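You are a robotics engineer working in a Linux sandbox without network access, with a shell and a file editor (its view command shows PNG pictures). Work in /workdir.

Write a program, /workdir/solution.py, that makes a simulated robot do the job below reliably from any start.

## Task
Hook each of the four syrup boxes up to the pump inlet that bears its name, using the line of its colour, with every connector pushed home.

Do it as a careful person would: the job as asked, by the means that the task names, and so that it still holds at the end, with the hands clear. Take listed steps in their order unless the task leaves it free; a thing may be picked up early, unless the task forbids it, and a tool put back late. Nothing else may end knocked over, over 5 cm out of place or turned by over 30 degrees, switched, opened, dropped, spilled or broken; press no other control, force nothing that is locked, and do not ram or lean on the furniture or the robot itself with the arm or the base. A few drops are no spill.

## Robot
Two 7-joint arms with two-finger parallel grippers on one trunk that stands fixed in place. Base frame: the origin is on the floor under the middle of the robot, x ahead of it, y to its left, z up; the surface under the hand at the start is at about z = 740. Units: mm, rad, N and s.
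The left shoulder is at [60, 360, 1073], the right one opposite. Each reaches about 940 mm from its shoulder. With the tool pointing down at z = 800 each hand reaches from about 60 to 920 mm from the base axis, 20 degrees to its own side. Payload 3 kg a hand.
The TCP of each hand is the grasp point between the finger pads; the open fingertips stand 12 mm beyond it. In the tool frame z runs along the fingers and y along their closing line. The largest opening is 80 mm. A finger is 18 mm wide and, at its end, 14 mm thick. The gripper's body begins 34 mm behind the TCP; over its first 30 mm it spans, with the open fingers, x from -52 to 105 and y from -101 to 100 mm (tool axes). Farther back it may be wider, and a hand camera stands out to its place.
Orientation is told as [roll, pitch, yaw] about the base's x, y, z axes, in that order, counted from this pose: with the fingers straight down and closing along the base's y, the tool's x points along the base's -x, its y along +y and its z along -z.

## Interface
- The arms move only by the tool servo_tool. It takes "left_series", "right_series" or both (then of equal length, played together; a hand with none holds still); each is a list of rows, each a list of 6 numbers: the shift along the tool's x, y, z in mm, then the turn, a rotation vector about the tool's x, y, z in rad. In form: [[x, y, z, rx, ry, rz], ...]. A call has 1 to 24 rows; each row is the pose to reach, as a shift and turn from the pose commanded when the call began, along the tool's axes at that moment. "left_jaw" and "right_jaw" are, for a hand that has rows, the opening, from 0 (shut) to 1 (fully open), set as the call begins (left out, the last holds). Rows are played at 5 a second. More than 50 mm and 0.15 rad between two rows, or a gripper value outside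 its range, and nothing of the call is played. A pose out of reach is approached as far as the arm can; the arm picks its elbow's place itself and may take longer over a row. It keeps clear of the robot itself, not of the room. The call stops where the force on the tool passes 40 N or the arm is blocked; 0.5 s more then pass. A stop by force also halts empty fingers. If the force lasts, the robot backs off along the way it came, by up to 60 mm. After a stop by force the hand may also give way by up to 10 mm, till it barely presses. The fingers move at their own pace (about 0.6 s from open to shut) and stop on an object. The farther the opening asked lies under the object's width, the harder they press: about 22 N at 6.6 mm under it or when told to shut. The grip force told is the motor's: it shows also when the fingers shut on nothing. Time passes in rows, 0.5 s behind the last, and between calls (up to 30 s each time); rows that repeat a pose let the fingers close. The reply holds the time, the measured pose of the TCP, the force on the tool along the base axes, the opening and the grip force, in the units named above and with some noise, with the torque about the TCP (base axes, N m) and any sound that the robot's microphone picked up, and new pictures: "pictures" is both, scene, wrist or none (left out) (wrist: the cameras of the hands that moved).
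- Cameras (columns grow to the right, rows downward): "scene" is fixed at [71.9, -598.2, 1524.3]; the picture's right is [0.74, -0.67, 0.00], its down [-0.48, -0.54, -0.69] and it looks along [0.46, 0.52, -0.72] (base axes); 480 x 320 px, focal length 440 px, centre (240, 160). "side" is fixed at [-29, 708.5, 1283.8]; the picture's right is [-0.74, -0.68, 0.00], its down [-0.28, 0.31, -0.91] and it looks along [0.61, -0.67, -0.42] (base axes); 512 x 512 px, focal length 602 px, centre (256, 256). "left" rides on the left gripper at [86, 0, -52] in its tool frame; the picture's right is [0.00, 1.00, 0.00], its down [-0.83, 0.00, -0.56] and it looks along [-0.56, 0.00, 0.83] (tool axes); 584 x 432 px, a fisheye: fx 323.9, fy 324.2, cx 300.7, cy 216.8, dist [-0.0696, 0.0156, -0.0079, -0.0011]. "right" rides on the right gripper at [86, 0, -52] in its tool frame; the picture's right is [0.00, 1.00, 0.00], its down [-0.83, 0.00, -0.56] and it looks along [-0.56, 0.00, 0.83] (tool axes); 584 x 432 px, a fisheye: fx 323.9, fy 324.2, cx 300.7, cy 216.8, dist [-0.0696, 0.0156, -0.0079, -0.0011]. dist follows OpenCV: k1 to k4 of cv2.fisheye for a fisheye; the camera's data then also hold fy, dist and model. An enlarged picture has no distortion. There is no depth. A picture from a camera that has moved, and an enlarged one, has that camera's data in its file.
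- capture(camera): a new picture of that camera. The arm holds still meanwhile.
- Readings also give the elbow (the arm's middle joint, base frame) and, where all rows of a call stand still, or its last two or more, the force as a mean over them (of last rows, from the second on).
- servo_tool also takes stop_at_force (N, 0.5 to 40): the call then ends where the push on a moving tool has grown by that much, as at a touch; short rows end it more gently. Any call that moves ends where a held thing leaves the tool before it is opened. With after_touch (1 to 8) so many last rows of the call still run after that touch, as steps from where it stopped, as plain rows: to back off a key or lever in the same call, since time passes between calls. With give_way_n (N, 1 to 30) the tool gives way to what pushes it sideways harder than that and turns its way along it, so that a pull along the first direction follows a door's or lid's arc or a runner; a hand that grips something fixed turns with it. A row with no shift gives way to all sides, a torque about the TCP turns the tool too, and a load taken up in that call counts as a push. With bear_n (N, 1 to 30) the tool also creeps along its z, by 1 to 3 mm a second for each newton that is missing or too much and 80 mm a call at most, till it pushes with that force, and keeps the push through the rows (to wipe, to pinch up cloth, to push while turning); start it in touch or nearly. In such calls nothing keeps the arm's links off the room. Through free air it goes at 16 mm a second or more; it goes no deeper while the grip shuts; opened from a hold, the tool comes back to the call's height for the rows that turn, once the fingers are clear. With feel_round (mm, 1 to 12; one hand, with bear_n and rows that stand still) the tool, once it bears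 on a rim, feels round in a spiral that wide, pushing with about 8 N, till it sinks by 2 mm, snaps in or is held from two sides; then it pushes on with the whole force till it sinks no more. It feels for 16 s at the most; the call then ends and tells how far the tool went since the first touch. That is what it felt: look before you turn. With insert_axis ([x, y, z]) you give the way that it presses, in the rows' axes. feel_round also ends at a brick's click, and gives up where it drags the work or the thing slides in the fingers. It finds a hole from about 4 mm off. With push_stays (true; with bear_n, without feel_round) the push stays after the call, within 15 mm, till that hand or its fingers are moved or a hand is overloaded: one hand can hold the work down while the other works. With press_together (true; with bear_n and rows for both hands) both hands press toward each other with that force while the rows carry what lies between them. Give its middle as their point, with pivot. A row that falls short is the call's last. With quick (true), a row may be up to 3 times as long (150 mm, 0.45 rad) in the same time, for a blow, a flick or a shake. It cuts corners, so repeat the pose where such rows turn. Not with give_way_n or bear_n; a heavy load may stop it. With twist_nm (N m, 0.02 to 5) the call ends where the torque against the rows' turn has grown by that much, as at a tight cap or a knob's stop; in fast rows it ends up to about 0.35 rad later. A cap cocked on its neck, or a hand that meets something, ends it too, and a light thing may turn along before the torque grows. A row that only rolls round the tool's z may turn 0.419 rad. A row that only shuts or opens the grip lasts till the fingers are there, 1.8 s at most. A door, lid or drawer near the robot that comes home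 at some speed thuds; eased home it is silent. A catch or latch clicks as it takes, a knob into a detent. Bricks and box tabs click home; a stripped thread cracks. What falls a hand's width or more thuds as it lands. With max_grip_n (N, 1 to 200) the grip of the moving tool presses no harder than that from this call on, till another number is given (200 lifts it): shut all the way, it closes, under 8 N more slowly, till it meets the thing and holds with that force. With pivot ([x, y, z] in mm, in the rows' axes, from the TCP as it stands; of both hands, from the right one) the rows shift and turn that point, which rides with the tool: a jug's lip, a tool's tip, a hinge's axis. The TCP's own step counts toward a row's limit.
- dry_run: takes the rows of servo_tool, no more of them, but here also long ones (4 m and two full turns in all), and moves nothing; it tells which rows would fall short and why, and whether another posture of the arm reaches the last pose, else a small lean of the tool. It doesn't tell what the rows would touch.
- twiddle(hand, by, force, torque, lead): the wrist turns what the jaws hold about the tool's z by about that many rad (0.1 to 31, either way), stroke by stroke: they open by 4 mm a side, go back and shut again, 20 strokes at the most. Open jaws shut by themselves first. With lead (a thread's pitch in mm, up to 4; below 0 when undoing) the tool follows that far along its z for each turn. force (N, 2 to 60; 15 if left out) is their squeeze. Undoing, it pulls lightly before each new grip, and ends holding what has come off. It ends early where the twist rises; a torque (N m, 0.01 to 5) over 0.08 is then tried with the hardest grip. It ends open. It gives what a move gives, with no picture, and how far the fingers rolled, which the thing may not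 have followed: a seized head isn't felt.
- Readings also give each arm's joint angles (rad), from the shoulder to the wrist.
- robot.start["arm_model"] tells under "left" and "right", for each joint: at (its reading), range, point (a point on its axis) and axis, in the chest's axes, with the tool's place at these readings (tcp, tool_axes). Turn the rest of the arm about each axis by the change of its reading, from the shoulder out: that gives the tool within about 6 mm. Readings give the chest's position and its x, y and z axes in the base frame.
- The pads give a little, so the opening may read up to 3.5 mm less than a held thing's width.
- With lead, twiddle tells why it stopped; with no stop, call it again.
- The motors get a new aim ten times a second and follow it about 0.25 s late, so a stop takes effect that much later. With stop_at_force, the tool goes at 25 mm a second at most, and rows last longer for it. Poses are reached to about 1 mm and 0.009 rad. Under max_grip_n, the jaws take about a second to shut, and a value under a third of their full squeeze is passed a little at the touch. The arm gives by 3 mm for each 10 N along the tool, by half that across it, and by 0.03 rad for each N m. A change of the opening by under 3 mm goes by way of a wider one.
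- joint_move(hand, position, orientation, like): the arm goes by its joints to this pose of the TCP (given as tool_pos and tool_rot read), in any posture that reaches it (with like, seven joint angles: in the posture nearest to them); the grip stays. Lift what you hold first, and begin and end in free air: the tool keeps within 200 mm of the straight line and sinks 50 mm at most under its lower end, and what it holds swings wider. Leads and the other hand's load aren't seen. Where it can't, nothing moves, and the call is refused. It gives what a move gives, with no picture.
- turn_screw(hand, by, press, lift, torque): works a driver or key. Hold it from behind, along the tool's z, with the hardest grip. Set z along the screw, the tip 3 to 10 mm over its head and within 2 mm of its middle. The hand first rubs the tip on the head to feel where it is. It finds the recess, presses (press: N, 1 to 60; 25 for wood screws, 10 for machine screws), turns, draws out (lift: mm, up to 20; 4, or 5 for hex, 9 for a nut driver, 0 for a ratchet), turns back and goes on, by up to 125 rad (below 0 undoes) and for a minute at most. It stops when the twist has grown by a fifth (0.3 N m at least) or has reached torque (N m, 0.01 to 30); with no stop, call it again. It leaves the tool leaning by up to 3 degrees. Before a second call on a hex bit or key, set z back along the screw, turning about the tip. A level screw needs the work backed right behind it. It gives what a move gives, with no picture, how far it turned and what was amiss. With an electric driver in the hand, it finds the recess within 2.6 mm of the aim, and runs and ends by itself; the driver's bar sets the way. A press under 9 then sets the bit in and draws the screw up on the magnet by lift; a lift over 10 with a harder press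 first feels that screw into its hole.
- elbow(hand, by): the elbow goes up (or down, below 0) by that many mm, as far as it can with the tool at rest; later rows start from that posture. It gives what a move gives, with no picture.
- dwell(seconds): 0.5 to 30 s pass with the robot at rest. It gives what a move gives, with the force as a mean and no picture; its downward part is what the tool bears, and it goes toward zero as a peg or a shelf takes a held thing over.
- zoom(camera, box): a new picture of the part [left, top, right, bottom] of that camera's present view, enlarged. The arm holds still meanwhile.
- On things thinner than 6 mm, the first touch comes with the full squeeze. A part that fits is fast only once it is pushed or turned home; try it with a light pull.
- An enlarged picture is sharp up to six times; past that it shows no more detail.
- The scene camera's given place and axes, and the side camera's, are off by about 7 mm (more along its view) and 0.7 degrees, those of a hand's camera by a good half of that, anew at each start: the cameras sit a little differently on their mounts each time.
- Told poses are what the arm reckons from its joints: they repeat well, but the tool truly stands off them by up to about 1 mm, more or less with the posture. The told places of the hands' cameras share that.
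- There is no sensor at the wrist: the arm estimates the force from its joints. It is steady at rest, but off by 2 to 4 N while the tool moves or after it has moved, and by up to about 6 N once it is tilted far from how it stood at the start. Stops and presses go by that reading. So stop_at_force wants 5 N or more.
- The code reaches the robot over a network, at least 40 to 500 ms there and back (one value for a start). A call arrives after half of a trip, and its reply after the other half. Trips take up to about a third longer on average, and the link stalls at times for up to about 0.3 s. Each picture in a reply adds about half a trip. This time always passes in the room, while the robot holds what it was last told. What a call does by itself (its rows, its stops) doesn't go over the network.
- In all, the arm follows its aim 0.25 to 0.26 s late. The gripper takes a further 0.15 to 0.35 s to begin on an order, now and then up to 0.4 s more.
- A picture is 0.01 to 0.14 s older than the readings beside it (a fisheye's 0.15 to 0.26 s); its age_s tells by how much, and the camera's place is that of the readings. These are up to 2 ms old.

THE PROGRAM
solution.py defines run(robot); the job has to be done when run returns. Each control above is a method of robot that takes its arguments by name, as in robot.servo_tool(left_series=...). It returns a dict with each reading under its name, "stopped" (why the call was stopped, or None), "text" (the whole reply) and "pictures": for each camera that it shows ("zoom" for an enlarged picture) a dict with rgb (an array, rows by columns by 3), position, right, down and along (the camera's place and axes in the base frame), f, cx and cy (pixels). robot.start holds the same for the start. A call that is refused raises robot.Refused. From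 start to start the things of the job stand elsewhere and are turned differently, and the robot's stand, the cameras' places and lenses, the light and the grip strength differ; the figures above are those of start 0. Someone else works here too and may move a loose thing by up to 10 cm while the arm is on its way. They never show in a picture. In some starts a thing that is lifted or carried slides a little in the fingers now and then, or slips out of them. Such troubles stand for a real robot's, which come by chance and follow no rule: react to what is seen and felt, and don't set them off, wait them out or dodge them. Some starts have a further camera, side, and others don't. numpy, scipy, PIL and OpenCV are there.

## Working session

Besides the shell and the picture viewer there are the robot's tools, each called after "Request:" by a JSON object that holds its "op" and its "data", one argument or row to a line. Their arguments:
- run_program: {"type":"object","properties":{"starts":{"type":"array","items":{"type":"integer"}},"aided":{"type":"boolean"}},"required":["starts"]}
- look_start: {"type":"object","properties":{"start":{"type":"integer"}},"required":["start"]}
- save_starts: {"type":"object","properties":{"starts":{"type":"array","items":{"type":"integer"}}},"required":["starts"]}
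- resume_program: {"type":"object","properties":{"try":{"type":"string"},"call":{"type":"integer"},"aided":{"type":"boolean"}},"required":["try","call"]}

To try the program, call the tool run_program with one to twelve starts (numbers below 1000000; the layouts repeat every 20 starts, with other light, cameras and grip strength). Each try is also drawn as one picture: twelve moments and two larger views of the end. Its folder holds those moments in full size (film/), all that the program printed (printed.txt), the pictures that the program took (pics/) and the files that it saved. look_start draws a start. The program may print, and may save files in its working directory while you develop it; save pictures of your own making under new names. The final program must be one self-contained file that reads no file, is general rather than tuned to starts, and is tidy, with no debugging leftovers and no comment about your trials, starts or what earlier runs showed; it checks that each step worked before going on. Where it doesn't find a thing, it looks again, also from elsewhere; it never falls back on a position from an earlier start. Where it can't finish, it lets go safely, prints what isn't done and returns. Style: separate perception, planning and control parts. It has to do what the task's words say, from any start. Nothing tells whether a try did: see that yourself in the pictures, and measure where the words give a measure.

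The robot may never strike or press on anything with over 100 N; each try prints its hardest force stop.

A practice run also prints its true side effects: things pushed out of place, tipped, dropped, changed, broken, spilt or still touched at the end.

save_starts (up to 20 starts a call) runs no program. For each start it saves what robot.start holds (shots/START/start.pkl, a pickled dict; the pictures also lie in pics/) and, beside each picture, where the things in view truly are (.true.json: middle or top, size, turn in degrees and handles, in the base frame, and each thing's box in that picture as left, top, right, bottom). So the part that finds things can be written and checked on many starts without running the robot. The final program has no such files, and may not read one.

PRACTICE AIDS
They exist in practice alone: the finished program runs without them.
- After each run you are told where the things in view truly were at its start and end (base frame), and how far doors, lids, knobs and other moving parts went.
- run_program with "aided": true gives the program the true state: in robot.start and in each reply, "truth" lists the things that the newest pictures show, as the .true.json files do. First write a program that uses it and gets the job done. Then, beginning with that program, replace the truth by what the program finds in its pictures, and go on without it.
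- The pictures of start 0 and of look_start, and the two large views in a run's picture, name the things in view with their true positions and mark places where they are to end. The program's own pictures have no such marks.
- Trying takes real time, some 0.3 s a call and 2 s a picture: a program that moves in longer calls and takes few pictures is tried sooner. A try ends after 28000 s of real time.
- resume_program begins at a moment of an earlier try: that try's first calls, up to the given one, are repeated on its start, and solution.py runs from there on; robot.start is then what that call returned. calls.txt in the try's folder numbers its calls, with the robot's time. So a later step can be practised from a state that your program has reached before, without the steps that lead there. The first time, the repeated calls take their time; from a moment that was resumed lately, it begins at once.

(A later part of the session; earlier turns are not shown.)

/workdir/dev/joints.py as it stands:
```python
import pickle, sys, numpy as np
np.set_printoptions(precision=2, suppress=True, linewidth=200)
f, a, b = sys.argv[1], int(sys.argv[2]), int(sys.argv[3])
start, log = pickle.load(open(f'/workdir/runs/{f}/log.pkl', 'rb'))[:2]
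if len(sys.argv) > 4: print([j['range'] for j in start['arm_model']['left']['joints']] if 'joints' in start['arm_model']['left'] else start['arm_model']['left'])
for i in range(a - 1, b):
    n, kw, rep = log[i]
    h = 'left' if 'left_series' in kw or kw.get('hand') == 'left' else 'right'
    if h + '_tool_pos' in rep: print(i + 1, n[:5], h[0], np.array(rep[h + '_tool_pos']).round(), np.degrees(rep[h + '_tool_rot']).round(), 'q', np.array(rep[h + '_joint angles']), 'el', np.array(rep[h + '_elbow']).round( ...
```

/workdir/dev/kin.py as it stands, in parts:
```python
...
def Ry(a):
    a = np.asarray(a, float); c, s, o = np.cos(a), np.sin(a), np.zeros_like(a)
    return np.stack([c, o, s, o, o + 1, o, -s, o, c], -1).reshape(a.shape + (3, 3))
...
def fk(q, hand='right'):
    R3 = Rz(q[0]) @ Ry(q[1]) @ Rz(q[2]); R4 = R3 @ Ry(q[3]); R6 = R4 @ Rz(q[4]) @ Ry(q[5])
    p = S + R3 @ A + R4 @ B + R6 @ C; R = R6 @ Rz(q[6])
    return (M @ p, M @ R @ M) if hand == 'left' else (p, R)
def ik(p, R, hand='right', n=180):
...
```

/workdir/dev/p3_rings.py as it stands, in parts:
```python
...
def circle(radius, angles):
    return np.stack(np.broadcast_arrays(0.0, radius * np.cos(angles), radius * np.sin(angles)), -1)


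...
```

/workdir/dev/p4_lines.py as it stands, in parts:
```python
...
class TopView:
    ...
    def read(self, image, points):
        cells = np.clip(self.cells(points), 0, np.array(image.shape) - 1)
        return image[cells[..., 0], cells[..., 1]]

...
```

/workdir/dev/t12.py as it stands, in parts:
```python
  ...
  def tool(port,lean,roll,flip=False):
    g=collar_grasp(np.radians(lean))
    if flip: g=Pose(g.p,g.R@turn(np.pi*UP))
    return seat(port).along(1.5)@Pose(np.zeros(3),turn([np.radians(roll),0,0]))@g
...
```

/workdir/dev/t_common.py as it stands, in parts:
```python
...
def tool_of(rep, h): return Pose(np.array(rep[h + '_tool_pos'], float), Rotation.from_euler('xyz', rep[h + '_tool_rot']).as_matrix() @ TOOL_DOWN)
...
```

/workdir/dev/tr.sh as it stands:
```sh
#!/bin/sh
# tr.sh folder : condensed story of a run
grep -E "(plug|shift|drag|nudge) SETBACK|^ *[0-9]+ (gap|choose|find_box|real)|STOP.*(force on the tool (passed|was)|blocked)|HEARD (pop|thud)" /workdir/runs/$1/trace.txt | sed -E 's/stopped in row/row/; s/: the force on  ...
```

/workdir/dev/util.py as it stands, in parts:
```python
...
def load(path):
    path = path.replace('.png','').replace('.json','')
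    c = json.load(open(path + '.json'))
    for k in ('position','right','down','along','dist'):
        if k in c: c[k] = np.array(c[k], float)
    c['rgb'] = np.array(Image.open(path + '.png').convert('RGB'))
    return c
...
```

Request:
{"op": "run_program", "data": {
  "starts": [40,42,44,46,52,57],
  "aided": true
}}

```text
start 40: the program ran to its end; ended at 967 s after 393 calls; force stops 0; side effects: none; picture: runs/019_start40/film.png
truly, at the start (base frame, mm): orange syrup line middle [431.0, -97.0, 744.0]; orange connector middle [382.0, 194.0, 751.0], turned 10.0 degrees; orange connector middle [481.0, -388.0, 751.0], turned -171.0 degrees; red syrup line middle [490.0, 58.0, 747.0]; red connector middle [462.0, 351.0, 751.0], turned 1.0 degrees; red connector middle [542.0, -233.0, 755.0], turned -169.0 degrees; brown syrup line middle [515.0, -73.0, 744.0]; brown connector middle [493.0, 221.0, 751.0], turned 4.0 degrees; brown connector middle [532.0, -367.0, 751.0], turned -176.0 degrees; green syrup line middle [589.0, 107.0, 744.0]; green connector middle [603.0, 402.0, 751.0], turned -3.0 degrees; green connector middle [570.0, -187.0, 751.0], turned 177.0 degrees; orange syrup box middle [723.0, -213.0, 835.0], turned -91.0 degrees; lime syrup box middle [725.0, 187.0, 835.0], turned -80.0 degrees; tea syrup box middle [756.0, -361.0, 835.0], turned -88.0 degrees; cola syrup box middle [763.0, 360.0, 835.0], turned -88.0 degrees
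truly, at the end (base frame, mm): orange syrup line middle [516.0, -80.0, 764.0]; orange connector middle [670.0, 73.0, 790.0], turned -90.0 degrees; orange connector middle [628.0, -214.0, 790.0], turned -90.0 degrees; red syrup line middle [558.0, 138.0, 772.0]; red connector middle [663.0, 357.0, 790.0], turned -88.0 degrees; red connector middle [670.0, 13.0, 790.0], turned -90.0 degrees; brown syrup line middle [557.0, -155.0, 763.0]; brown connector middle [670.0, -47.0, 790.0], turned -90.0 degrees; brown connector middle [656.0, -366.0, 790.0], turned -89.0 degrees; green syrup line middle [514.0, 44.0, 757.0]; green connector middle [627.0, 170.0, 790.0], turned -80.0 degrees; green connector middle [670.0, -107.0, 790.0], turned -90.0 degrees; tea syrup box middle [756.0, -362.0, 835.0], turned -88.0 degrees; cola syrup box middle [763.0, 360.0, 835.0], turned -88.0 degrees; orange syrup box middle [728.0, -215.0, 835.0], turned -91.0 degrees; lime syrup box middle [725.0, 187.0, 835.0], turned -80.0 degrees

start 42: the program ran to its end; ended at 864 s after 363 calls; force stops 0; side effects: none; picture: runs/019_start42/film.png
truly, at the start (base frame, mm): orange syrup line middle [370.0, 41.0, 744.0]; orange connector middle [422.0, 331.0, 751.0], turned -10.0 degrees; orange connector middle [320.0, -250.0, 751.0], turned 170.0 degrees; red syrup line middle [369.0, -96.0, 746.0]; red connector middle [364.0, 199.0, 751.0], turned 0.0 degrees; red connector middle [366.0, -391.0, 751.0], turned -180.0 degrees; brown syrup line middle [446.0, -153.0, 746.0]; brown connector middle [431.0, 140.0, 751.0], turned 3.0 degrees; brown connector middle [468.0, -445.0, 751.0], turned -178.0 degrees; green syrup line middle [452.0, -109.0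, 746.0]; green connector middle [502.0, 180.0, 751.0], turned -9.0 degrees; green connector middle [409.0, -399.0, 751.0], turned 171.0 degrees; lime syrup box middle [638.0, 164.0, 835.0], turned -88.0 degrees; orange syrup box middle [616.0, -266.0, 835.0], turned -103.0 degrees; cola syrup box middle [640.0, 309.0, 835.0], turned -83.0 degrees; tea syrup box middle [643.0, -469.0, 835.0], turned -124.0 degrees
truly, at the end (base frame, mm): orange syrup line middle [402.0, -84.0, 762.0]; orange connector middle [570.0, 23.0, 790.0], turned -90.0 degrees; orange connector middle [519.0, -244.0, 790.0], turned -103.0 degrees; red syrup line middle [422.0, 122.0, 763.0]; red connector middle [541.0, 297.0, 790.0], turned -83.0 degrees; red connector middle [570.0, -37.0, 790.0], turned -90.0 degrees; brown syrup line middle [431.0, -224.0, 760.0]; brown connector middle [570.0, -97.0, 790.0], turned -90.0 degrees; brown connector middle [560.0, -413.0, 790.0], turned -124.0 degrees; green syrup line middle [422.0, -19.0, 760.0]; green connector middle [538.0, 161.0, 790.0], turned -88.0 degrees; green connector middle [570.0, -157.0, 790.0], turned -90.0 degrees; cola syrup box middle [640.0, 309.0, 835.0], turned -83.0 degrees; orange syrup box middle [616.0, -266.0, 835.0], turned -103.0 degrees; tea syrup box middle [643.0, -469.0, 835.0], turned -124.0 degrees; lime syrup box middle [638.0, 164.0, 835.0], turned -88.0 degrees

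start 44: the program ran to its end; ended at 1958 s after 1146 calls; force stops 0; side effects: none; picture: runs/019_start44/film.png
truly, at the start (base frame, mm): orange syrup line middle [259.0, -60.0, 744.0]; orange connector middle [232.0, 227.0, 751.0], turned -10.0 degrees; orange connector middle [343.0, -339.0, 751.0], turned -169.0 degrees; red syrup line middle [297.0, 56.0, 744.0]; red connector middle [254.0, 346.0, 751.0], turned 4.0 degrees; red connector middle [286.0, -232.0, 751.0], turned 163.0 degrees; brown syrup line middle [414.0, 120.0, 744.0]; brown connector middle [396.0, 413.0, 751.0], turned 2.0 degrees; brown connector middle [361.0, -162.0, 751.0], turned 151.0 degrees; green syrup line middle [382.0, 48.0, 745.0]; green connector middle [362.0, 310.0, 751.0], turned -31.0 degrees; green connector middle [449.0, -218.0, 751.0], turned 172.0 degrees; orange syrup box middle [611.0, -175.0, 835.0], turned -86.0 degrees; tea syrup box middle [546.0, -311.0, 835.0], turned -88.0 degrees; cola syrup box middle [544.0, 386.0, 835.0], turned -91.0 degrees; lime syrup box middle [609.0, 246.0, 835.0], turned -94.0 degrees
truly, at the end (base frame, mm): orange syrup line middle [379.0, -30.0, 762.0]; orange connector middle [520.0, 123.0, 790.0], turned -90.0 degrees; orange connector middle [511.0, -182.0, 790.0], turned -86.0 degrees; red syrup line middle [352.0, 212.0, 759.0]; red connector middle [444.0, 387.0, 790.0], turned -91.0 degrees; red connector middle [520.0, 63.0, 790.0], turned -90.0 degrees; brown syrup line middle [369.0, -131.0, 761.0]; brown connector middle [520.0, 3.0, 790.0], turned -90.0 degrees; brown connector middle [446.0, -314.0, 790.0], turned -88.0 degrees; green syrup line middle [411.0, 152.0, 756.0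]; green connector middle [291.0, 364.0, 751.0], turned 71.0 degrees; green connector middle [520.0, -57.0, 790.0], turned -90.0 degrees; cola syrup box middle [544.0, 386.0, 835.0], turned -91.0 degrees; tea syrup box middle [546.0, -311.0, 835.0], turned -88.0 degrees; lime syrup box middle [609.0, 246.0, 835.0], turned -94.0 degrees; orange syrup box middle [611.0, -175.0, 835.0], turned -86.0 degrees
Trying again: the right hand can't get down to the orange connector.
Trying again: the fingers missed the red connector.
Trying again: the fingers missed the red tube.
Trying again: the fingers missed the red connector.
Trying again: the fingers missed the red tube.
Trying again: the left hand has no way to go.
Trying again: the left hand has no way to go.
Trying again: the left hand has no way to go.
Trying again: the left hand fell short.
Trying again: the left hand was held up on its way.
Trying again: the left hand was held up on its way.
Not done: the lime line is not in its box port.

start 46: the program ran to its end; ended at 1449 s after 625 calls; force stops 0; side effects: none; picture: runs/019_start46/film.png
truly, at the start (base frame, mm): orange syrup line middle [377.0, -41.0, 744.0]; orange connector middle [335.0, 251.0, 751.0], turned 8.0 degrees; orange connector middle [415.0, -334.0, 751.0], turned -172.0 degrees; red syrup line middle [395.0, 119.0, 745.0]; red connector middle [394.0, 415.0, 751.0], turned 0.0 degrees; red connector middle [385.0, -176.0, 754.0], turned 178.0 degrees; brown syrup line middle [435.0, 40.0, 745.0]; brown connector middle [458.0, 335.0, 751.0], turned -5.0 degrees; brown connector middle [418.0, -254.0, 756.0], turned 178.0 degrees; green syrup line middle [521.0, 41.0, 744.0]; green connector middle [544.0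, 335.0, 751.0], turned -5.0 degrees; green connector middle [493.0, -253.0, 751.0], turned 175.0 degrees; orange syrup box middle [690.0, -176.0, 835.0], turned -74.0 degrees; lime syrup box middle [690.0, 230.0, 835.0], turned -94.0 degrees; cola syrup box middle [694.0, 430.0, 835.0], turned -62.0 degrees; tea syrup box middle [698.0, -380.0, 835.0], turned -122.0 degrees
truly, at the end (base frame, mm): orange syrup line middle [476.0, -49.0, 764.0]; orange connector middle [620.0, 123.0, 790.0], turned -90.0 degrees; orange connector middle [594.0, -204.0, 790.0], turned -74.0 degrees; red syrup line middle [482.0, 186.0, 763.0]; red connector middle [605.0, 383.0, 790.0], turned -62.0 degrees; red connector middle [619.0, 63.0, 789.0], turned -90.0 degrees; brown syrup line middle [484.0, -136.0, 761.0]; brown connector middle [620.0, 3.0, 790.0], turned -90.0 degrees; brown connector middle [613.0, -327.0, 790.0], turned -121.0 degrees; green syrup line middle [475.0, 107.0, 758.0]; green connector middle [591.0, 237.0, 790.0], turned -94.0 degrees; green connector middle [620.0, -57.0, 790.0], turned -90.0 degrees; tea syrup box middle [698.0, -380.0, 835.0], turned -122.0 degrees; cola syrup box middle [694.0, 430.0, 835.0], turned -62.0 degrees; lime syrup box middle [690.0, 230.0, 835.0], turned -94.0 degrees; orange syrup box middle [690.0, -176.0, 835.0], turned -74.0 degrees
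Trying again: the port is not where it was.
Trying again: the fingers missed the brown connector.
Trying again: the right hand was held up on its way.
Trying again: the right hand was held up on its way.

start 52: the program ran to its end; ended at 992 s after 430 calls; force stops 0; side effects: none; picture: runs/019_start52/film.png
truly, at the start (base frame, mm): orange syrup line middle [265.0, -138.0, 744.0]; orange connector middle [238.0, 155.0, 751.0], turned 5.0 degrees; orange connector middle [288.0, -433.0, 751.0], turned -175.0 degrees; red syrup line middle [329.0, -44.0, 744.0]; red connector middle [332.0, 251.0, 751.0], turned -1.0 degrees; red connector middle [323.0, -339.0, 751.0], turned 179.0 degrees; brown syrup line middle [390.0, -140.0, 745.0]; brown connector middle [407.0, 155.0, 755.0], turned -5.0 degrees; brown connector middle [377.0, -435.0, 751.0], turned 178.0 degrees; green syrup line middle [424.0, -27.0, 744.0]; green connector middle [381.0, 265.0, 751.0], turned 8.0 degrees; green connector middle [462.0, -320.0, 751.0], turned -172.0 degrees; orange syrup box middle [603.0, -281.0, 835.0], turned -98.0 degrees; tea syrup box middle [613.0, -434.0, 835.0], turned -88.0 degrees; lime syrup box middle [609.0, 154.0, 835.0], turned -86.0 degrees; cola syrup box middle [574.0, 325.0, 835.0], turned -62.0 degrees
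truly, at the end (base frame, mm): orange syrup line middle [370.0, -118.0, 762.0]; orange connector middle [520.0, 23.0, 790.0], turned -90.0 degrees; orange connector middle [504.0, -267.0, 790.0], turned -98.0 degrees; red syrup line middle [369.0, 87.0, 762.0]; red connector middle [486.0, 278.0, 790.0], turned -62.0 degrees; red connector middle [520.0, -37.0, 790.0], turned -90.0 degrees; brown syrup line middle [387.0, -264.0, 760.0]; brown connector middle [520.0, -97.0, 790.0], turned -90.0 degrees; brown connector middle [513.0, -437.0, 790.0], turned -88.0 degrees; green syrup line middle [378.0, 4.0, 759.0]; green connector middle [509.0, 147.0, 790.0], turned -86.0 degrees; green connector middle [520.0, -157.0, 790.0], turned -90.0 degrees; cola syrup box middle [574.0, 325.0, 835.0], turned -62.0 degrees; tea syrup box middle [613.0, -434.0, 835.0], turned -88.0 degrees; orange syrup box middle [603.0, -281.0, 835.0], turned -98.0 degrees; lime syrup box middle [609.0, 154.0, 835.0], turned -86.0 degrees

start 57: the program ran to its end; ended at 1407 s after 765 calls; force stops 0; side effects: none; picture: runs/019_start57/film.png
truly, at the start (base frame, mm): orange syrup line middle [268.0, 108.0, 744.0]; orange connector middle [253.0, 402.0, 751.0], turned 3.0 degrees; orange connector middle [280.0, -187.0, 751.0], turned -177.0 degrees; red syrup line middle [338.0, -19.0, 744.0]; red connector middle [330.0, 276.0, 751.0], turned 1.0 degrees; red connector middle [342.0, -314.0, 751.0], turned -179.0 degrees; brown syrup line middle [376.0, 62.0, 744.0]; brown connector middle [366.0, 357.0, 751.0], turned 2.0 degrees; brown connector middle [383.0, -233.0, 751.0], turned -178.0 degrees; green syrup line middle [485.0, 143.0, 744.0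]; green connector middle [482.0, 435.0, 751.0], turned -9.0 degrees; green connector middle [487.0, -151.0, 751.0], turned 180.0 degrees; orange syrup box middle [604.0, -126.0, 835.0], turned -89.0 degrees; tea syrup box middle [555.0, -275.0, 835.0], turned -91.0 degrees; lime syrup box middle [583.0, 293.0, 837.0], turned -102.0 degrees; cola syrup box middle [610.0, 475.0, 835.0], turned -76.0 degrees
truly, at the end (base frame, mm): orange syrup line middle [385.0, 22.0, 769.0]; orange connector middle [519.0, 173.0, 789.0], turned -90.0 degrees; orange connector middle [504.0, -127.0, 790.0], turned -89.0 degrees; red syrup line middle [411.0, 225.0, 770.0]; red connector middle [514.0, 451.0, 790.0], turned -76.0 degrees; red connector middle [520.0, 113.0, 790.0], turned -89.0 degrees; brown syrup line middle [382.0, -57.0, 762.0]; brown connector middle [520.0, 53.0, 790.0], turned -90.0 degrees; brown connector middle [456.0, -273.0, 790.0], turned -91.0 degrees; green syrup line middle [444.0, 194.0, 751.0]; green connector middle [510.0, 465.0, 751.0], turned -2.0 degrees; green connector middle [520.0, -7.0, 790.0], turned -90.0 degrees; tea syrup box middle [556.0, -275.0, 835.0], turned -91.0 degrees; lime syrup box middle [582.0, 291.0, 835.0], turned -101.0 degrees; cola syrup box middle [611.0, 475.0, 835.0], turned -76.0 degrees; orange syrup box middle [604.0, -126.0, 835.0], turned -89.0 degrees
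Trying again: the right hand was held up on its way.
Trying again: the connector didn't click home.
Trying again: the left hand has no way to go.
Not done: the lime line is not in its box port.
```

```bash
cd /workdir; sh dev/tr.sh 019_start57 170 | tail -42
```

```text
 35 choose  -> [right Tug(pump:green green P(488 -149 y-87)) pinch-100,-33 P(362 -149 y-109) [P(302 -62 797 y150 p-33 r180) P(258 -141 797 y150 p-33 r180)])]
 87 shift SETBACK the right hand was held up on its way
131 choose  -> [right Tug(pump:green green P(372 -133 y-108)) pinch-90,-10 P(372 -105 y-110) [P(223 -2 800 y134 p-10 r180) P(158 -65 800 y134 p-10 r180)])]
190 choose  -> [left Shift(pump:orange orange P(252 400 y93)) pinch90,30 P(266 246 y91))]
216 choose  -> [right Plug(pump:orange orange P(268 245 y93)) lean-23 0.44)]
255 choose  -> [right Plug(pump:green green P(376 -106 y-105)) lean-23 0.00)]
282 plug SETBACK the connector didn't click home
291 choose  -> [right Plug(pump:green green P(376 -83 y-96)) lean-23 0.00)]
329 choose  -> [left Plug(pump:brown brown P(366 349 y93)) lean-23 0.00)]
363 choose  -> [right Shift(pump:red red P(343 -313 y-87)) pinch-90,10 P(343 -257 y-86))]
386 choose  -> [right Shift(pump:red red P(337 -280 y-123)) pinch-80,10 P(337 -336 y-118))]
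413 choose  -> [right Plug(pump:red red P(336 -339 y-105)) lean-19 0.00)]
451 choose  -> [right Plug(box:orange orange P(292 -292 y-84)) lean-23 -0.35)]
488 choose  -> [left Shift(box:green green P(503 457 y75)) pinch110,-28 P(405 443 y95))]
554 shift SETBACK the left hand has no way to go
563 choose  -> [right Shift(box:brown brown P(397 -290 y-102)) pinch-90,-10 P(327 -178 y-127))]
586 choose  -> [right Shift(box:brown brown P(339 -239 y-123)) pinch-90,0 P(325 -281 y-121))]
609 choose  -> [right Plug(box:brown brown P(326 -285 y-108)) lean-23 -0.44)]
644 choose  -> [left Plug(box:red red P(323 221 y60)) lean-23 -0.35)]
676 choose  -> [None None]
684 find_box box:green P(497 306 y-10) -> P(497 305 y-11)
690 find_box box:brown P(470 -272 789 y-1) -> P(470 -272 789 y-1)
696 find_box box:orange P(518 -126 789 y0) -> P(518 -126 789 y0)
700 choose  -> [None None]
706 choose  -> [None None]
714 find_box box:green P(497 305 y-11) -> P(497 306 y-10)
720 find_box box:brown P(470 -272 789 y-1) -> P(470 -272 789 y-1)
726 find_box box:red P(528 454 789 y13) -> P(528 454 789 y13)
732 find_box box:orange P(518 -126 789 y0) -> P(518 -126 789 y0)
736 choose  -> [None None]
739 gap pump:red -> 0.45
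742 gap pump:orange -> 0.43
745 gap box:red -> 0.53
750 gap box:brown -> 0.41
753 gap box:orange -> 0.43
756 gap pump:green -> 0.29
759 gap pump:brown -> 0.49
765 real 2236 s, cpu 70 s
```

```bash
cd /workdir && sh dev/tr.sh 019_start44 170
```

```text
 38 choose  -> [right Plug(pump:orange orange P(231 224 y81)) lean-23 0.00)]
 41 plug SETBACK the right hand can't get down to the orange connector
 50 choose  -> [right Shift(pump:green green P(451 -216 y-96)) pinch-100,-20 P(367 -34 y-123))]
 95 choose  -> [left Plug(pump:green green P(368 -34 y-138)) lean-23 0.00)]
135 choose  -> [left Shift(pump:brown brown P(395 413 y93)) pinch90,-10 P(381 259 y100))]
158 choose  -> [left Shift(pump:brown brown P(381 262 y114)) pinch90,-10 P(353 234 y122))]
183 choose  -> [left Plug(pump:brown brown P(354 234 y126)) lean-23 0.00)]
220 choose  -> [right Shift(pump:red red P(287 -230 y-105)) pinch-70,10 P(315 -132 y-104))]
231 shift SETBACK the fingers missed the red connector
240 choose  -> [left Shift(pump:orange orange P(232 226 y80)) pinch90,30 P(232 198 y79))]
268 choose  -> [right Plug(pump:orange orange P(232 198 y75)) lean-23 0.00)]
305 choose  -> [right Drag(pump:red red P(287 -229 y-108)) P(309 -158 753 y-101 p0 r180) P(247 -92 756 y-101 p0 r180))]
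313 drag SETBACK the fingers missed the red tube
322 choose  -> [right Shift(pump:red red P(288 -229 y-111)) pinch-70,0 P(400 -243 y-88))]
333 shift SETBACK the fingers missed the red connector
342 choose  -> [right Drag(pump:red red P(288 -229 y-111)) P(317 -146 753 y-101 p0 r180) P(256 -80 756 y-101 p0 r180))]
351 drag SETBACK the fingers missed the red tube
360 choose  -> [right Shift(box:orange orange P(346 -348 y-69)) pinch-90,10 P(248 -166 y-77))]
389 choose  -> [right Shift(pump:red red P(260 -231 y-72)) pinch-70,20 P(344 -133 y-43))]
414 choose  -> [right Plug(pump:red red P(348 -139 y-18)) lean-23 0.00)]
455 choose  -> [left Plug(box:brown brown P(332 -195 y-165)) lean-23 -0.70)]
494 choose  -> [right Plug(box:orange orange P(250 -156 y-69)) lean-23 -0.61)]
527 choose  -> [left Shift(box:green green P(296 395 y141)) pinch90,30 P(324 297 y159))]
551 choose  -> [left Shift(box:red red P(255 347 y90)) pinch90,30 P(269 249 y85))]
574 choose  -> [left Shift(box:red red P(266 254 y54)) pinch90,20 P(364 184 y32))]
597 choose  -> [left Plug(box:red red P(363 186 y12)) lean-19 -0.70)]
650 plug SETBACK the left hand has no way to go
659 choose  -> [left Plug(box:red red P(364 146 y-3)) lean-23 -0.70)]
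712 plug SETBACK the left hand has no way to go
721 choose  -> [left Plug(box:red red P(422 200 y3)) lean-23 -0.70)]
774 plug SETBACK the left hand has no way to go
783 choose  -> [left Plug(box:red red P(481 298 y15)) lean-27 -0.70)]
807 plug SETBACK the left hand fell short
816 choose  -> [left Plug(box:red red P(484 272 y3)) lean-23 -0.70)]
825 plug SETBACK the left hand was held up on its way
838 choose  -> [left Plug(box:red red P(484 272 y3)) lean-23 -0.70)]
847 plug SETBACK the left hand was held up on its way
860 choose  -> [left Drag(box:green green P(322 308 y171)) P(372 300 753 y163 p0 r180) P(299 248 756 y163 p0 r180))]
880 choose  -> [left Plug(box:red red P(401 265 y12)) lean-15 0.70)]
929 choose  -> [left Shift(box:green green P(264 376 y159)) pinch90,30 P(292 390 y153))]
958 choose  -> [left Shift(box:green green P(292 390 y153)) pinch90,20 P(278 376 y156))]
997 choose  -> [left Shift(box:green green P(278 378 y156)) pinch80,30 P(292 364 y157))]
1029 choose  -> [None None]
1037 find_box box:green P(523 252 y-3) -> P(524 251 y-3)
1043 find_box box:brown P(461 -311 790 y2) -> P(461 -311 790 y2)
1049 find_box box:red P(459 387 790 y-0) -> P(459 387 790 y-0)
1055 find_box box:orange P(525 -180 y4) -> P(525 -180 y4)
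1059 choose  -> [None None]
1067 find_box box:red P(459 387 790 y-0) -> P(459 387 790 y-0)
1073 find_box box:orange P(525 -180 y4) -> P(525 -180 y4)
1087 choose  -> [None None]
1095 find_box box:green P(524 251 y-3) -> P(524 251 y-3)
1101 find_box box:brown P(461 -311 790 y2) -> P(461 -311 790 y2)
1107 find_box box:red P(459 387 790 y-0) -> P(456 387 790 y-0)
1113 find_box box:orange P(525 -180 y4) -> P(525 -180 y4)
1117 choose  -> [None None]
1120 gap pump:red -> 0.44
1123 gap pump:orange -> 0.26
1126 gap box:red -> -1.69
1131 gap box:brown -> -0.19
1134 gap box:orange -> -0.62
1137 gap pump:green -> -0.05
1140 gap pump:brown -> -0.31
1146 real 3028 s, cpu 75 s
```

```bash
cd /workdir && python3 dev/joints.py 019_start57 488 560; awk '$1>=498 && $1<=556' runs/019_start57/trace.txt | grep dry | sed -E 's/ +/ /g; s/left hand would fall short//; s/\(1 is at the shoulder\)//; s/another posture of the arm reaches the last pose/AP/' | cut -c1-130 | sed -n '1,8p;30,36p'; echo; python3 dev/joints.py 019_start44 597 655;  awk '$1>=610 && $1<=650' runs/019_start44/trace.txt | grep dry | sed -E 's/ +/ /g; s/left hand would fall short//; s/\(1 is at the shoulder\)//; s/another posture of the arm reaches the last pose/AP/' | cut -c1-130 | sed -n '1,10p;30,36p'
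```

```text
489 servo l [572. 464. 986.] [ 0. 15.  5.] q [ 0.07  0.17 -0.27  2.04  0.01  1.19 -0.12] el [ 193.  373. 1371.] 
492 servo l [498. 459. 986.] [  0. -28.   6.] q [ 0.03 -0.29 -0.29  2.83 -0.05  0.11 -0.12] el [  45.  384. 1398.] 
493 servo l [498. 459. 846.] [ -0. -28.   5.] q [ 2.17 -0.32 -2.35  2.79  0.39 -0.39 -0.56] el [ 195.  453. 1355.] 
495 servo l [498. 461. 786.] [ -0. -28.   5.] q [ 2.28 -0.58 -2.48  2.71  0.4  -0.57 -0.67] el [ 247.  500. 1302.] 
496 servo l [498. 461. 775.] [  0. -28.   6.] q [ 2.54 -0.55 -2.78  2.71  0.15 -0.57 -0.38] el [ 266.  465. 1303.] 
497 servo l [498. 460. 770.] [  0. -28.   6.] q [ 2.59 -0.55 -2.84  2.71  0.1  -0.57 -0.33] el [ 272.  460. 1301.] stopped in row 6 (left hand): 
498 servo l [498. 460. 770.] [  0. -28.   6.] q [ 2.59 -0.55 -2.84  2.71  0.1  -0.57 -0.33] el [ 272.  460. 1301.] 
553 servo l [498. 460. 770.] [  1. -28.   6.] q [ 2.6  -0.56 -2.84  2.71  0.11 -0.58 -0.33] el [ 272.  460. 1300.] stopped in row 3 (left hand): 
554 servo l [498. 460. 770.] [  1. -28.   6.] q [ 2.6  -0.56 -2.84  2.71  0.11 -0.58 -0.33] el [ 272.  460. 1300.] 
556 servo l [496. 460. 985.] [  0. -28.   6.] q [ 0.73 -0.54 -1.15  2.73 -1.13  0.35  0.65] el [  12.  505. 1362.] 
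558 servo l [ 497.  461. 1046.] [  0. -28.   6.] q [ 0.68 -0.72 -0.99  2.69 -0.99  0.58  0.55] el [ -33.  523. 1340.] 
559 joint l [ 337.  384. 1127.] [0. 8. 0.] q [-0.07 -0.81  0.    2.61 -0.01  1.48 -0.07] el [-113.  347. 1350.] 
560 servo l [ 338.  383. 1126.] [-0.  8.  0.] q [-0.07 -0.81 -0.01  2.61 -0.01  1.48 -0.07] el [-112.  348. 1350.] 
499 dry left : row 2, 3 (row 2: joint 3, 6 at its end ; short by 69.0 mm and 0.017 rad; AP)
500 dry left : row 2, 3, 4 (row 2: joint 3, 6 at its end ; short by 42.0 mm and 0.017 rad; AP)
501 dry left : row 3, 4, 5 (row 3: joint 3, 6 at its end ; short by 92.0 mm and 0.017 rad; AP)
502 dry left : row 2, 3, 4 (row 2: joint 3, 6 at its end ; short by 75.0 mm and 0.017 rad; AP)
503 dry left : row 2, 3, 4, 5 (row 2: joint 3, 6 at its end ; short by 21.0 mm and 0.017 rad; AP)
504 dry left : row 2, 3, 4 (row 2: joint 3, 6 at its end ; short by 114.0 mm and 0.017 rad; AP)
505 dry left : row 2, 3, 4, 5 (row 2: joint 3, 6 at its end ; short by 63.0 mm and 0.0 rad; AP)
506 dry left : row 2, 3, 4 (row 2: joint 3, 6 at its end ; short by 162.0 mm and 0.017 rad; AP)
528 dry left : row 1 (row 1: the arm can't take that pose from this posture; short by 8.0 mm and 0.0 rad; AP)
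529 dry left : row 1 (row 1: the arm can't take that pose from this posture; short by 8.0 mm and 0.0 rad; AP)
530 dry left : row 1 (row 1: the arm can't take that pose from this posture; short by 8.0 mm and 0.0 rad; AP)
531 dry left : row 1 (row 1: the arm can't take that pose from this posture; short by 8.0 mm and 0.0 rad; AP)
532 dry left : row 1, 3 (row 1: the arm can't take that pose from this posture; short by 8.0 mm and 0.0 rad; AP)
533 dry left : row 1 (row 1: the arm can't take that pose from this posture; short by 8.0 mm and 0.0 rad; AP)
534 dry left : row 1, 3 (row 1: the arm can't take that pose from this posture; short by 8.0 mm and 0.0 rad; AP)

598 servo l [431. 200. 988.] [-0. 15. 12.] q [ 0.09 -0.2   0.26  2.48  0.21  1.09  0.43] el [  73.  338. 1399.] 
601 servo l [335. 182. 985.] [ -0. -19.  14.] q [ 0.24 -0.78  0.55  3.02  0.19  0.61  0.78] el [-117.  358. 1347.] 
602 servo l [333. 183. 837.] [  0. -19.  14.] q [-0.79 -0.28  1.77  3.02  0.7  -0.06  0.55] el [  44.  230. 1372.] 
604 servo l [330. 180. 787.] [  0. -19.  14.] q [-1.58 -0.36  2.48  3.    0.34 -0.28  0.86] el [ 111.  189. 1346.] 
605 servo l [330. 180. 778.] [  0. -19.  14.] q [-1.65 -0.39  2.54  2.99  0.29 -0.32  0.9 ] el [ 120.  180. 1339.] 
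606 servo l [330. 180. 757.] [  0. -19.  14.] q [-1.74 -0.49  2.61  2.96  0.18 -0.38  1.  ] el [ 137.  159. 1318.] 
607 servo l [330. 180. 757.] [  0. -19.  14.] q [-1.76 -0.48  2.62  2.96  0.17 -0.38  1.  ] el [ 139.  161. 1320.] 
608 servo l [337. 183. 757.] [  0. -19.  14.] q [-1.78 -0.48  2.61  2.95  0.15 -0.37  0.99] el [ 145.  163. 1319.] 
609 servo l [337. 183. 757.] [  0. -19.  14.] q [-1.78 -0.48  2.61  2.95  0.15 -0.37  0.99] el [ 145.  163. 1319.] 
647 servo l [336. 142. 767.] [ -0. -19.   4.] q [-1.68 -0.46  2.57  2.92  0.12 -0.35  0.91] el [ 126.  163. 1325.] 
648 servo l [335. 142. 757.] [ -0. -19.   4.] q [-1.71 -0.5   2.6   2.9   0.1  -0.38  0.94] el [ 132.  154. 1316.] 
649 servo l [335. 142. 757.] [ -0. -19.   4.] q [-1.71 -0.5   2.6   2.9   0.1  -0.38  0.94] el [ 132.  154. 1316.] 
650 servo l [330. 143. 787.] [ -0. -19.   4.] q [-1.54 -0.38  2.46  2.95  0.18 -0.29  0.86] el [ 107.  183. 1343.] 
652 servo l [330. 142. 985.] [ -0. -19.   4.] q [-0.03 -0.92  0.99  2.93  0.77  0.72  0.3 ] el [-160.  284. 1301.] 
654 servo l [ 329.  142. 1045.] [ -0. -19.   4.] q [-0.03 -1.04  0.85  2.85  0.66  0.93  0.3 ] el [-184.  290. 1278.] 
655 joint l [ 338.  334. 1127.] [-0.  8. -0.] q [ 0.03 -0.81  0.04  2.61  0.04  1.48  0.05] el [-112.  362. 1350.] 
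610 dry left : row 2, 3 (row 2: joint 4, 6 at its end ; short by 198.0 mm and 0.576 rad; AP)
611 dry left : row 2, 3, 4 (row 2: joint 4, 6 at its end ; short by 80.0 mm and 0.227 rad; AP)
612 dry left : row 3, 4, 5 (row 3: joint 4, 6 at its end ; short by 219.0 mm and 0.628 rad; AP)
613 dry left : row 2, 3, 4 (row 2: joint 4, 6 at its end ; short by 92.0 mm and 0.244 rad; AP)
614 dry left : row 2, 3, 4, 5 (row 2: joint 4 at its end ; short by 4.0 mm and 0.0 rad; AP)
615 dry left : row 2, 3, 4 (row 2: joint 4, 6 at its end ; short by 110.0 mm and 0.279 rad; AP)
616 dry left : row 2, 3, 4, 5 (row 2: joint 4 at its end ; short by 44.0 mm and 0.0 rad; AP)
617 dry left : row 2, 3, 4 (row 2: joint 4, 6 at its end ; short by 141.0 mm and 0.279 rad; AP)
618 dry left : row 2, 3, 4, 5 (row 2: joint 4 at its end ; short by 94.0 mm and 0.0 rad; AP)
619 dry left : row 2, 3 (row 2: joint 4 at its end ; short by 221.0 mm and 0.628 rad; AP)
639 dry left : row 3, 4, 5 (row 3: joint 2, 4 at its end ; short by 231.0 mm and 0.663 rad; AP)
640 dry left : row 2, 3, 4 (row 2: joint 2, 4 at its end ; short by 98.0 mm and 0.262 rad; AP)
641 dry left : row 3, 4, 5 (row 3: joint 2, 4 at its end ; short by 251.0 mm and 0.716 rad; AP)
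642 dry left : row 2, 3, 4 (row 2: joint 2, 4 at its end ; short by 119.0 mm and 0.279 rad; AP)
643 dry left : row 2, 3, 4, 5 (row 2: joint 2, 4 at its end ; short by 26.0 mm and 0.0 rad; AP)
644 dry left : row 2, 3, 4 (row 2: joint 2, 4 at its end ; short by 152.0 mm and 0.297 rad; AP)
645 dry left : row 2, 3, 4, 5 (row 2: joint 2, 4 at its end ; short by 76.0 mm and 0.0 rad; AP)
```

```bash
cd /workdir && cat dev/kin.py; python3 - <<'E'
import pickle
s=pickle.load(open('shots/0/start.pkl','rb'))
import pprint; pprint.pprint(s['arm_model']['left'],width=160)
E
```

```text
import numpy as np
from lib0 import *
LO = np.array([-2.862, -1.728, -2.862, 0.105, -2.862, -0.576, -3.648]); HI = np.array([2.862, 1.728, 2.862, 3.037, 2.862, 3.124, 2.077])
def Rz(a):
    a = np.asarray(a, float); c, s, o = np.cos(a), np.sin(a), np.zeros_like(a)
    return np.stack([c, -s, o, s, c, o, o, o, o + 1], -1).reshape(a.shape + (3, 3))
def Ry(a):
    a = np.asarray(a, float); c, s, o = np.cos(a), np.sin(a), np.zeros_like(a)
    return np.stack([c, o, s, o, o + 1, o, -s, o, c], -1).reshape(a.shape + (3, 3))
A = np.array([82.5, 0, 316.]); B = np.array([-82.5, 0, 384.]); C = np.array([-88., 0, 207]); S = np.array([60, -360, 1073.])
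M = np.diag([1., -1, 1])
def fk(q, hand='right'):
    R3 = Rz(q[0]) @ Ry(q[1]) @ Rz(q[2]); R4 = R3 @ Ry(q[3]); R6 = R4 @ Rz(q[4]) @ Ry(q[5])
    p = S + R3 @ A + R4 @ B + R6 @ C; R = R6 @ Rz(q[6])
    return (M @ p, M @ R @ M) if hand == 'left' else (p, R)
def ik(p, R, hand='right', n=180):
    if hand == 'left': p, R = M @ p, M @ R @ M
    q7 = np.linspace(LO[6], HI[6], n)
    R6 = R @ Rz(-q7); v = p - R6 @ C - S
    a, b = np.linalg.norm(A), np.linalg.norm(B)
    with np.errstate(invalid='ignore'):
        q4 = np.arctan2(A[0], A[2]) - np.arctan2(B[0], B[2]) + np.arccos(((v * v).sum(1) - a * a - b * b) / (2 * a * b))
        v4 = Ry(-q4) @ A + B; v6 = np.einsum('nji,nj->ni', R6, v)
        out = []
        for sg in (1, -1):
            q6 = -np.arctan2(v6[:, 0], v6[:, 2]) + sg * np.arccos(v4[:, 2] / np.hypot(v6[:, 0], v6[:, 2]))
            q6 = (q6 + 1.8) % (2 * np.pi) - 1.8
            w = np.einsum('nij,nj->ni', Ry(q6), v6)
            q5 = np.arctan2(0 * q4, v4[:, 0]) - np.arctan2(w[:, 1], w[:, 0]); q5 = (q5 + np.pi) % (2 * np.pi) - np.pi
            R3 = R6 @ Ry(-q6) @ Rz(-q5) @ Ry(-q4)
            for s2 in (1, -1):
                q2 = s2 * np.arccos(R3[:, 2, 2]); q1 = np.arctan2(s2 * R3[:, 1, 2], s2 * R3[:, 0, 2]); q3 = np.arctan2(s2 * R3[:, 2, 1], -s2 * R3[:, 2, 0])
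                out.append(np.c_[q1, q2, q3, q4, q5, q6, q7, S + R3 @ A, S + v])
    o = np.concatenate(out); return o[~np.isnan(o).any(1)]
def margin(o): return np.minimum(o[:, :7] - LO, HI - o[:, :7]).min(1)
{'at': [0.05445, 0.03351, 0.06772, 1.95878, -0.00244, 1.14965, 0.12357],
 'axis': [[0.0, 0.0, -1.0],
          [0.0544, 0.9985, 0.0],
          [-0.0335, 0.0018, -0.9994],
          [0.1219, 0.9925, -0.0023],
          [-0.9056, 0.1121, 0.4091],
          [0.1229, 0.9924, 0.0],
          [0.0003, -0.0001, 1.0]],
 'point': [[60.0, 360.0, 0.0],
           [60.0, 360.0, 0.0],
           [70.6, 359.4, 315.8],
           [152.4, 349.4, 313.1],
           [533.7, 302.4, 231.2],
           [533.7, 302.4, 231.2],
           [621.0, 291.6, 124.2]],
 'range': [[-2.86234, 2.86234], [-1.72788, 1.72788], [-2.86234, 2.86234], [0.10472, 3.03687], [-2.86234, 2.86234], [-0.57596, 3.12414], [-3.64774, 2.07694]],
 'slides': [False, False, False, False, False, False, False],
 'tcp': [620.9, 291.6, 24.2],
 'tool_axes': [[-1.0, -0.0004, 0.0003], [-0.0004, 1.0, 0.0001], [-0.0003, 0.0001, -1.0]]}
```

```bash
cd /workdir && short(){ sed -E 's/ +/ /g; s/(left|right) hand would fall short//; s/\(1 is at the shoulder\)//; s/another posture of the arm reaches the last pose/AP/' | cut -c1-150; }; awk '$1>=919 && $1<=931' runs/019_start44/trace.txt | short; echo; awk '$1>=1018 && $1<=1030' runs/019_start44/trace.txt | short; echo;  awk '$1>=670 && $1<=677' runs/019_start57/trace.txt | short; grep -n capture runs/019_start44/trace.txt | awk '$2>1010 && $2<1030'; grep -n capture runs/019_start57/trace.txt | awk '$2>665 && $2<680'
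```

```text
919 dry left : row 1, 2, 3, 4, 5, 6, 7 (row 1: the arm would meet the robot's body; short by 82.0 mm and 0.681 rad; AP)
920 dry right : row 1, 2 (row 1: the arm would meet the other arm; short by 117.0 mm and 0.471 rad; AP)
921 dry left : row 1, 2, 3, 4, 5, 6 (row 1: the arm would meet the robot's body; short by 82.0 mm and 0.681 rad; AP)
922 dry right : row 1, 2 (row 1: the arm would meet the other arm; short by 117.0 mm and 0.471 rad; AP)
923 dry left : row 1, 2, 3, 4, 5, 6, 7 (row 1: the arm would meet the robot's body; short by 82.0 mm and 0.681 rad; AP)
924 dry right : row 1, 2 (row 1: the arm would meet the other arm; short by 117.0 mm and 0.471 rad; AP)
925 dry left : row 1, 2, 3, 4, 5, 6, 7 (row 1: the arm would meet the robot's body; short by 82.0 mm and 0.681 rad; AP)
926 dry right : row 1, 2 (row 1: the arm would meet the other arm; short by 117.0 mm and 0.471 rad; AP)
927 dry left : row 1, 2, 3, 4, 5, 6 (row 1: the arm would meet the robot's body; short by 82.0 mm and 0.681 rad; AP)
928 dry right : row 1, 2 (row 1: the arm would meet the other arm; short by 117.0 mm and 0.471 rad; AP)
929 dry left every row is in reach
929 choose -> [left Shift(box:green Connector(green P(264.0 376.3 751.0 y159.0 p0.0 r0)) P(0.0 -8.7 15.2 y90.0 p30.0 r180) P(0.0 -8.7 15.2 y90.0 p30.0
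930 servo l t1664 n15 {'left_jaw': 1.0} p [288.8 441.1 988.1] r [ 0.1 15.2 68.9] F [ 4.2 -0.1 -0.7] w 80.0 
931 zoom {'camera': 'left', 'box': [220, 32, 375, 188]} TRUE green [263. 376. 751.] y159
931 find_again -> Connector(green P(263.9 375.6 751.0 y159.5 p0.0 r0))

1018 capture {'camera': 'left'} 
1019 capture {'camera': 'right'} 
1019 scene -> Scene(green 292 365 y159)
1020 dry left : row 1, 2 (row 1: the arm would meet the robot's body; short by 63.0 mm and 0.942 rad; AP)
1021 joint l t1804 n0 {'hand': 'left'} p [ 416. 619.8 1137.8] r [0.1 0.2 0. ] F [2.4 0.2 0.2] w 80.0 
1022 servo l t1807 n4 {'left_jaw': 1.0} p [ 415.9 619.8 1137.8] r [-0.3 -0.4 0. ] F [ 4.1 -0.5 1.5] w 80.0 
1023 dry right : row 1, 2 (row 1: the arm would meet the other arm; short by 66.0 mm and 0.262 rad; AP)
1024 dry left : row 1, 2 (row 1: the arm would meet the robot's body; short by 71.0 mm and 0.593 rad; AP)
1025 dry right : row 1 (row 1: the arm would meet the other arm; short by 66.0 mm and 0.262 rad; AP)
1026 dry left : row 1, 2 (row 1: the arm would meet the robot's body; short by 71.0 mm and 0.593 rad; AP)
1027 dry right : row 1, 2 (row 1: the arm would meet the other arm; short by 66.0 mm and 0.262 rad; AP)
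1028 dry left : row 1, 2 (row 1: the arm would meet the robot's body; short by 71.0 mm and 0.593 rad; AP)
1029 dry right : row 1 (row 1: the arm would meet the other arm; short by 66.0 mm and 0.262 rad; AP)
1029 choose -> [None None]
1030 joint l t1809 n0 {'hand': 'left'} p [ 482.3 232.9 1127.2] r [ 0.2 7.9 -0.1] F [3.1 0.5 0.5] w 80.0 

670 servo l t1262 n5 {'stop_at_force': 12.0} p [477.1 454.1 984.7] r [-21.7 -21.5 22.2] F [-3.4 -0.3 0.1] w 21.6 
671 dry left every row is in reach
672 servo l t1265 n2 {'stop_at_force': 12.0} p [ 476.8 453.4 1045.4] r [-21.6 -21.6 22.1] F [-0.3 -2. -3.3] w 21.6 
673 joint l t1268 n0 {'hand': 'left'} p [ 337.6 383.7 1126.5] r [0. 8. 0.1] F [ 0.1 0.9 -1.8] w 21.6 
674 servo l t1270 n4 {'left_jaw': 1.0} p [ 337.1 382.8 1126.3] r [0. 8. 0.1] F [-1.6 -0.9 -1.1] w 80.0 
675 capture {'camera': 'left'} 
676 capture {'camera': 'right'} 
676 scene -> Scene(green 504 465 y93)
676 choose -> [None None]
677 joint l t1274 n0 {'hand': 'left'} p [ 481.7 284.2 1126.4] r [ 0.1 8. -0.2] F [-1.6 -1.4 -1.7] w 80.0 
```

View /workdir/runs/019_start44/film.png

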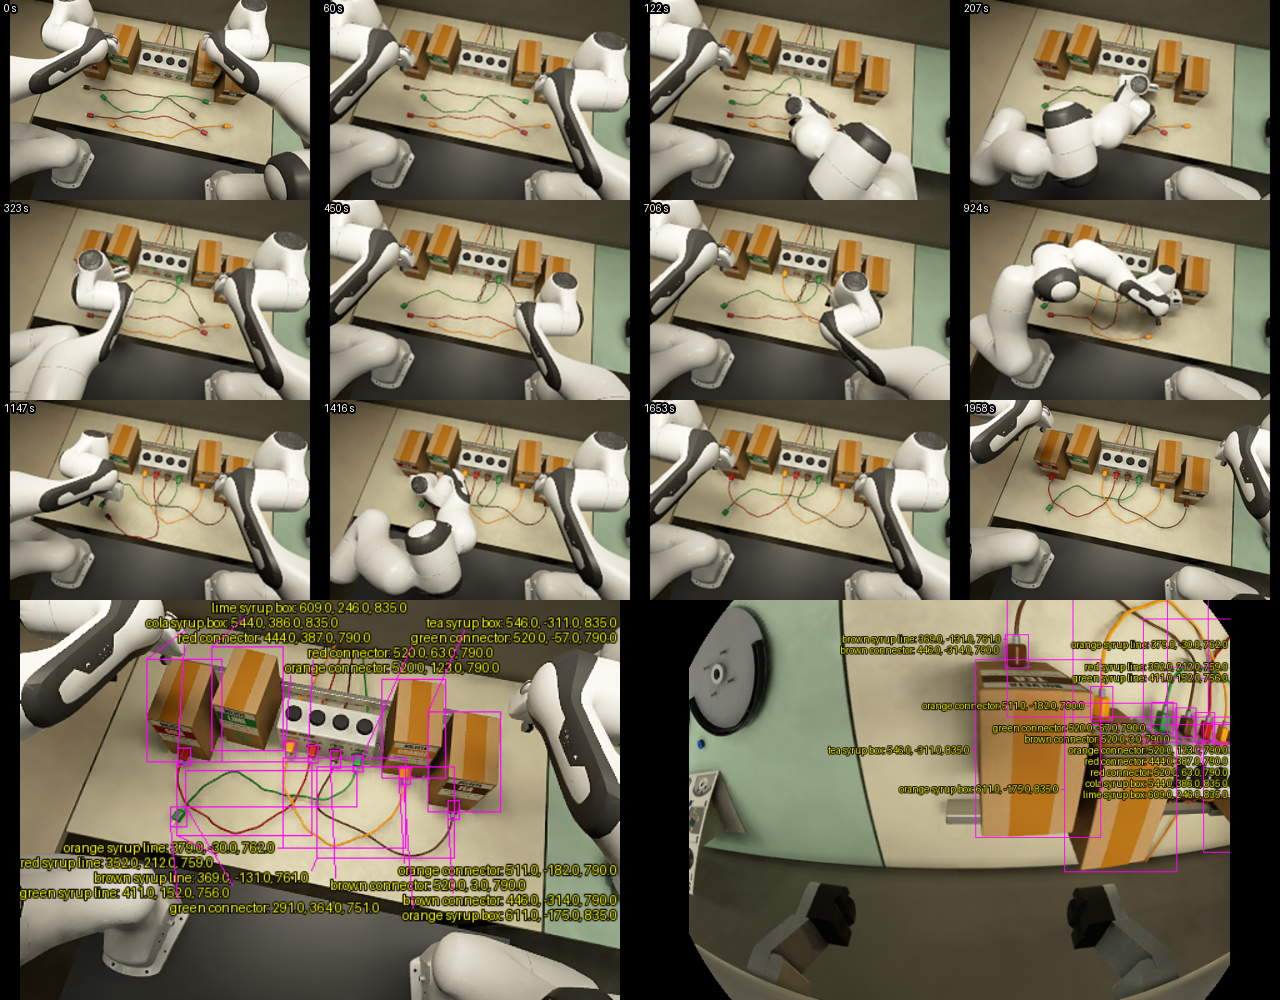

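```bash
cd /workdir/dev && cat > t44.py <<'E'
exec(open('/workdir/dev/t_common.py').read())
import kin
def nat(tool, hand):
    """elbow-up solutions"""
    o = kin.ik(tool.p, tool.R, hand, n=120)
    return o
rows=[]
for f in sorted(glob.glob('/workdir/runs/01[59]_*/log.pkl')):
    s,L=pickle.load(open(f,'rb'))[:2]; last={}
    for i,(n,kw,rep) in enumerate(L):
        if n!='servo_tool': continue
        h='left' if 'left_series' in kw else 'right'
        t=tool_of(rep,h)
        if h in last and np.linalg.norm(last[h]-t.p)<15: continue
        last[h]=t.p
        rows.append((f.split('/')[-2],i+1,h,t,np.array(rep[h+'_joint angles']),np.array(rep[h+'_elbow'])))
pickle.dump([(a,b,c,d.p,d.R,e,g) for a,b,c,d,e,g in rows],open('poses.pkl','wb'))
print(len(rows))
Q=np.array([r[4]*([-1,1,-1,1,-1,1,-1] if r[2]=='left' else 1) for r in rows])
print(np.percentile(Q,[0,1,5,25,50,75,95,99,100],axis=0))
r=rows[100]; print(r[2], r[3].p, kin.fk(Q[100], r[2])[0])
for q4 in (3.037,3.0,2.9,2.8,2.7,2.5,1.0,0.8,0.6,0.47): print(q4, np.linalg.norm(kin.A+kin.Ry(q4)@kin.B))
E
python3 t44.py
```

```text
3211
[[-2.85 -1.73 -2.81  0.39 -2.88 -0.58 -2.47]
 [-2.34 -1.56 -2.59  1.23 -2.15 -0.57 -2.02]
 [-1.74 -1.13 -2.24  1.81 -1.36 -0.17 -1.75]
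 [-0.44 -0.75 -0.29  2.33 -0.26  0.34 -0.41]
 [ 0.01 -0.49  0.07  2.57  0.01  0.86  0.09]
 [ 0.32 -0.14  0.55  2.8   0.24  1.25  0.72]
 [ 1.77  0.54  2.29  2.99  0.96  1.48  1.9 ]
 [ 2.25  1.    2.6   3.03  1.9   1.64  2.08]
 [ 2.68  1.65  2.88  3.04  2.87  2.06  2.87]]
right [ 586.7 -213.5  821.5] [ 586.58 -213.01  821.45]
3.037 212.50716591713382
3.0 224.59037106679196
2.9 257.16739755165304
2.8 289.4401104601155
2.7 321.2259301463349
2.5 382.7867008410629
1.0 694.1789535942509
0.8 709.4910614630402
0.6 717.7777332366675
0.47 719.3534022744116
```

```bash
cd /workdir/dev && cat > t45.py <<'E'
import pickle, numpy as np, cv2
np.set_printoptions(precision=2, suppress=True, linewidth=170)
rows=pickle.load(open('poses.pkl','rb'))
def planar(p,R,h):
    S=np.array([60,360*(1 if h=='left' else -1),1073.]); z=R[:,2]; v=p-207*z-S; a=v@z; r=np.linalg.norm(v-a*z)-88
    d=np.hypot(a,r); beta=np.arccos(np.clip((d*d+392.8**2-326.6**2)/(2*d*392.8),-1,1))
    return d, np.arctan2(r,a)-beta+0.2116
D=[]
for f,i,h,p,R,q,e in rows:
    d,q6=planar(p,R,h); D.append((d,q6,q[5],abs(q[4]),abs(q[2]),q[1],p[2],q[3]))
D=np.array(D)
ok=D[:,3]<0.1; print('check',np.percentile(D[ok,1]-D[ok,2],[5,50,95]))
im=np.full((700,1300,3),255,np.uint8)
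for d,q6,_,q5,q3,q2,z,q4 in D:
    col=(0,0,255) if q5>1.4 else (255,0,0) if q3>2.0 else (0,170,0)
    cv2.circle(im,(int((d-100)*2),int(450-q6*250)),2,col,-1)
for d in range(100,750,50): cv2.putText(im,str(d),((d-100)*2,695),0,0.5,(0,0,0)); cv2.line(im,((d-100)*2,0),((d-100)*2,680),(220,220,220))
for q in (-.75,-.5,-.25,0,.5,1,1.5): cv2.putText(im,str(q),(0,int(450-q*250)),0,0.5,(0,0,0)); cv2.line(im,(30,int(450-q*250)),(1300,int(450-q*250)),(220,220,220))
cv2.imwrite('/workdir/view/a.png',im)
E
python3 t45.py
```

```text
check [0.42 0.42 0.42]
```

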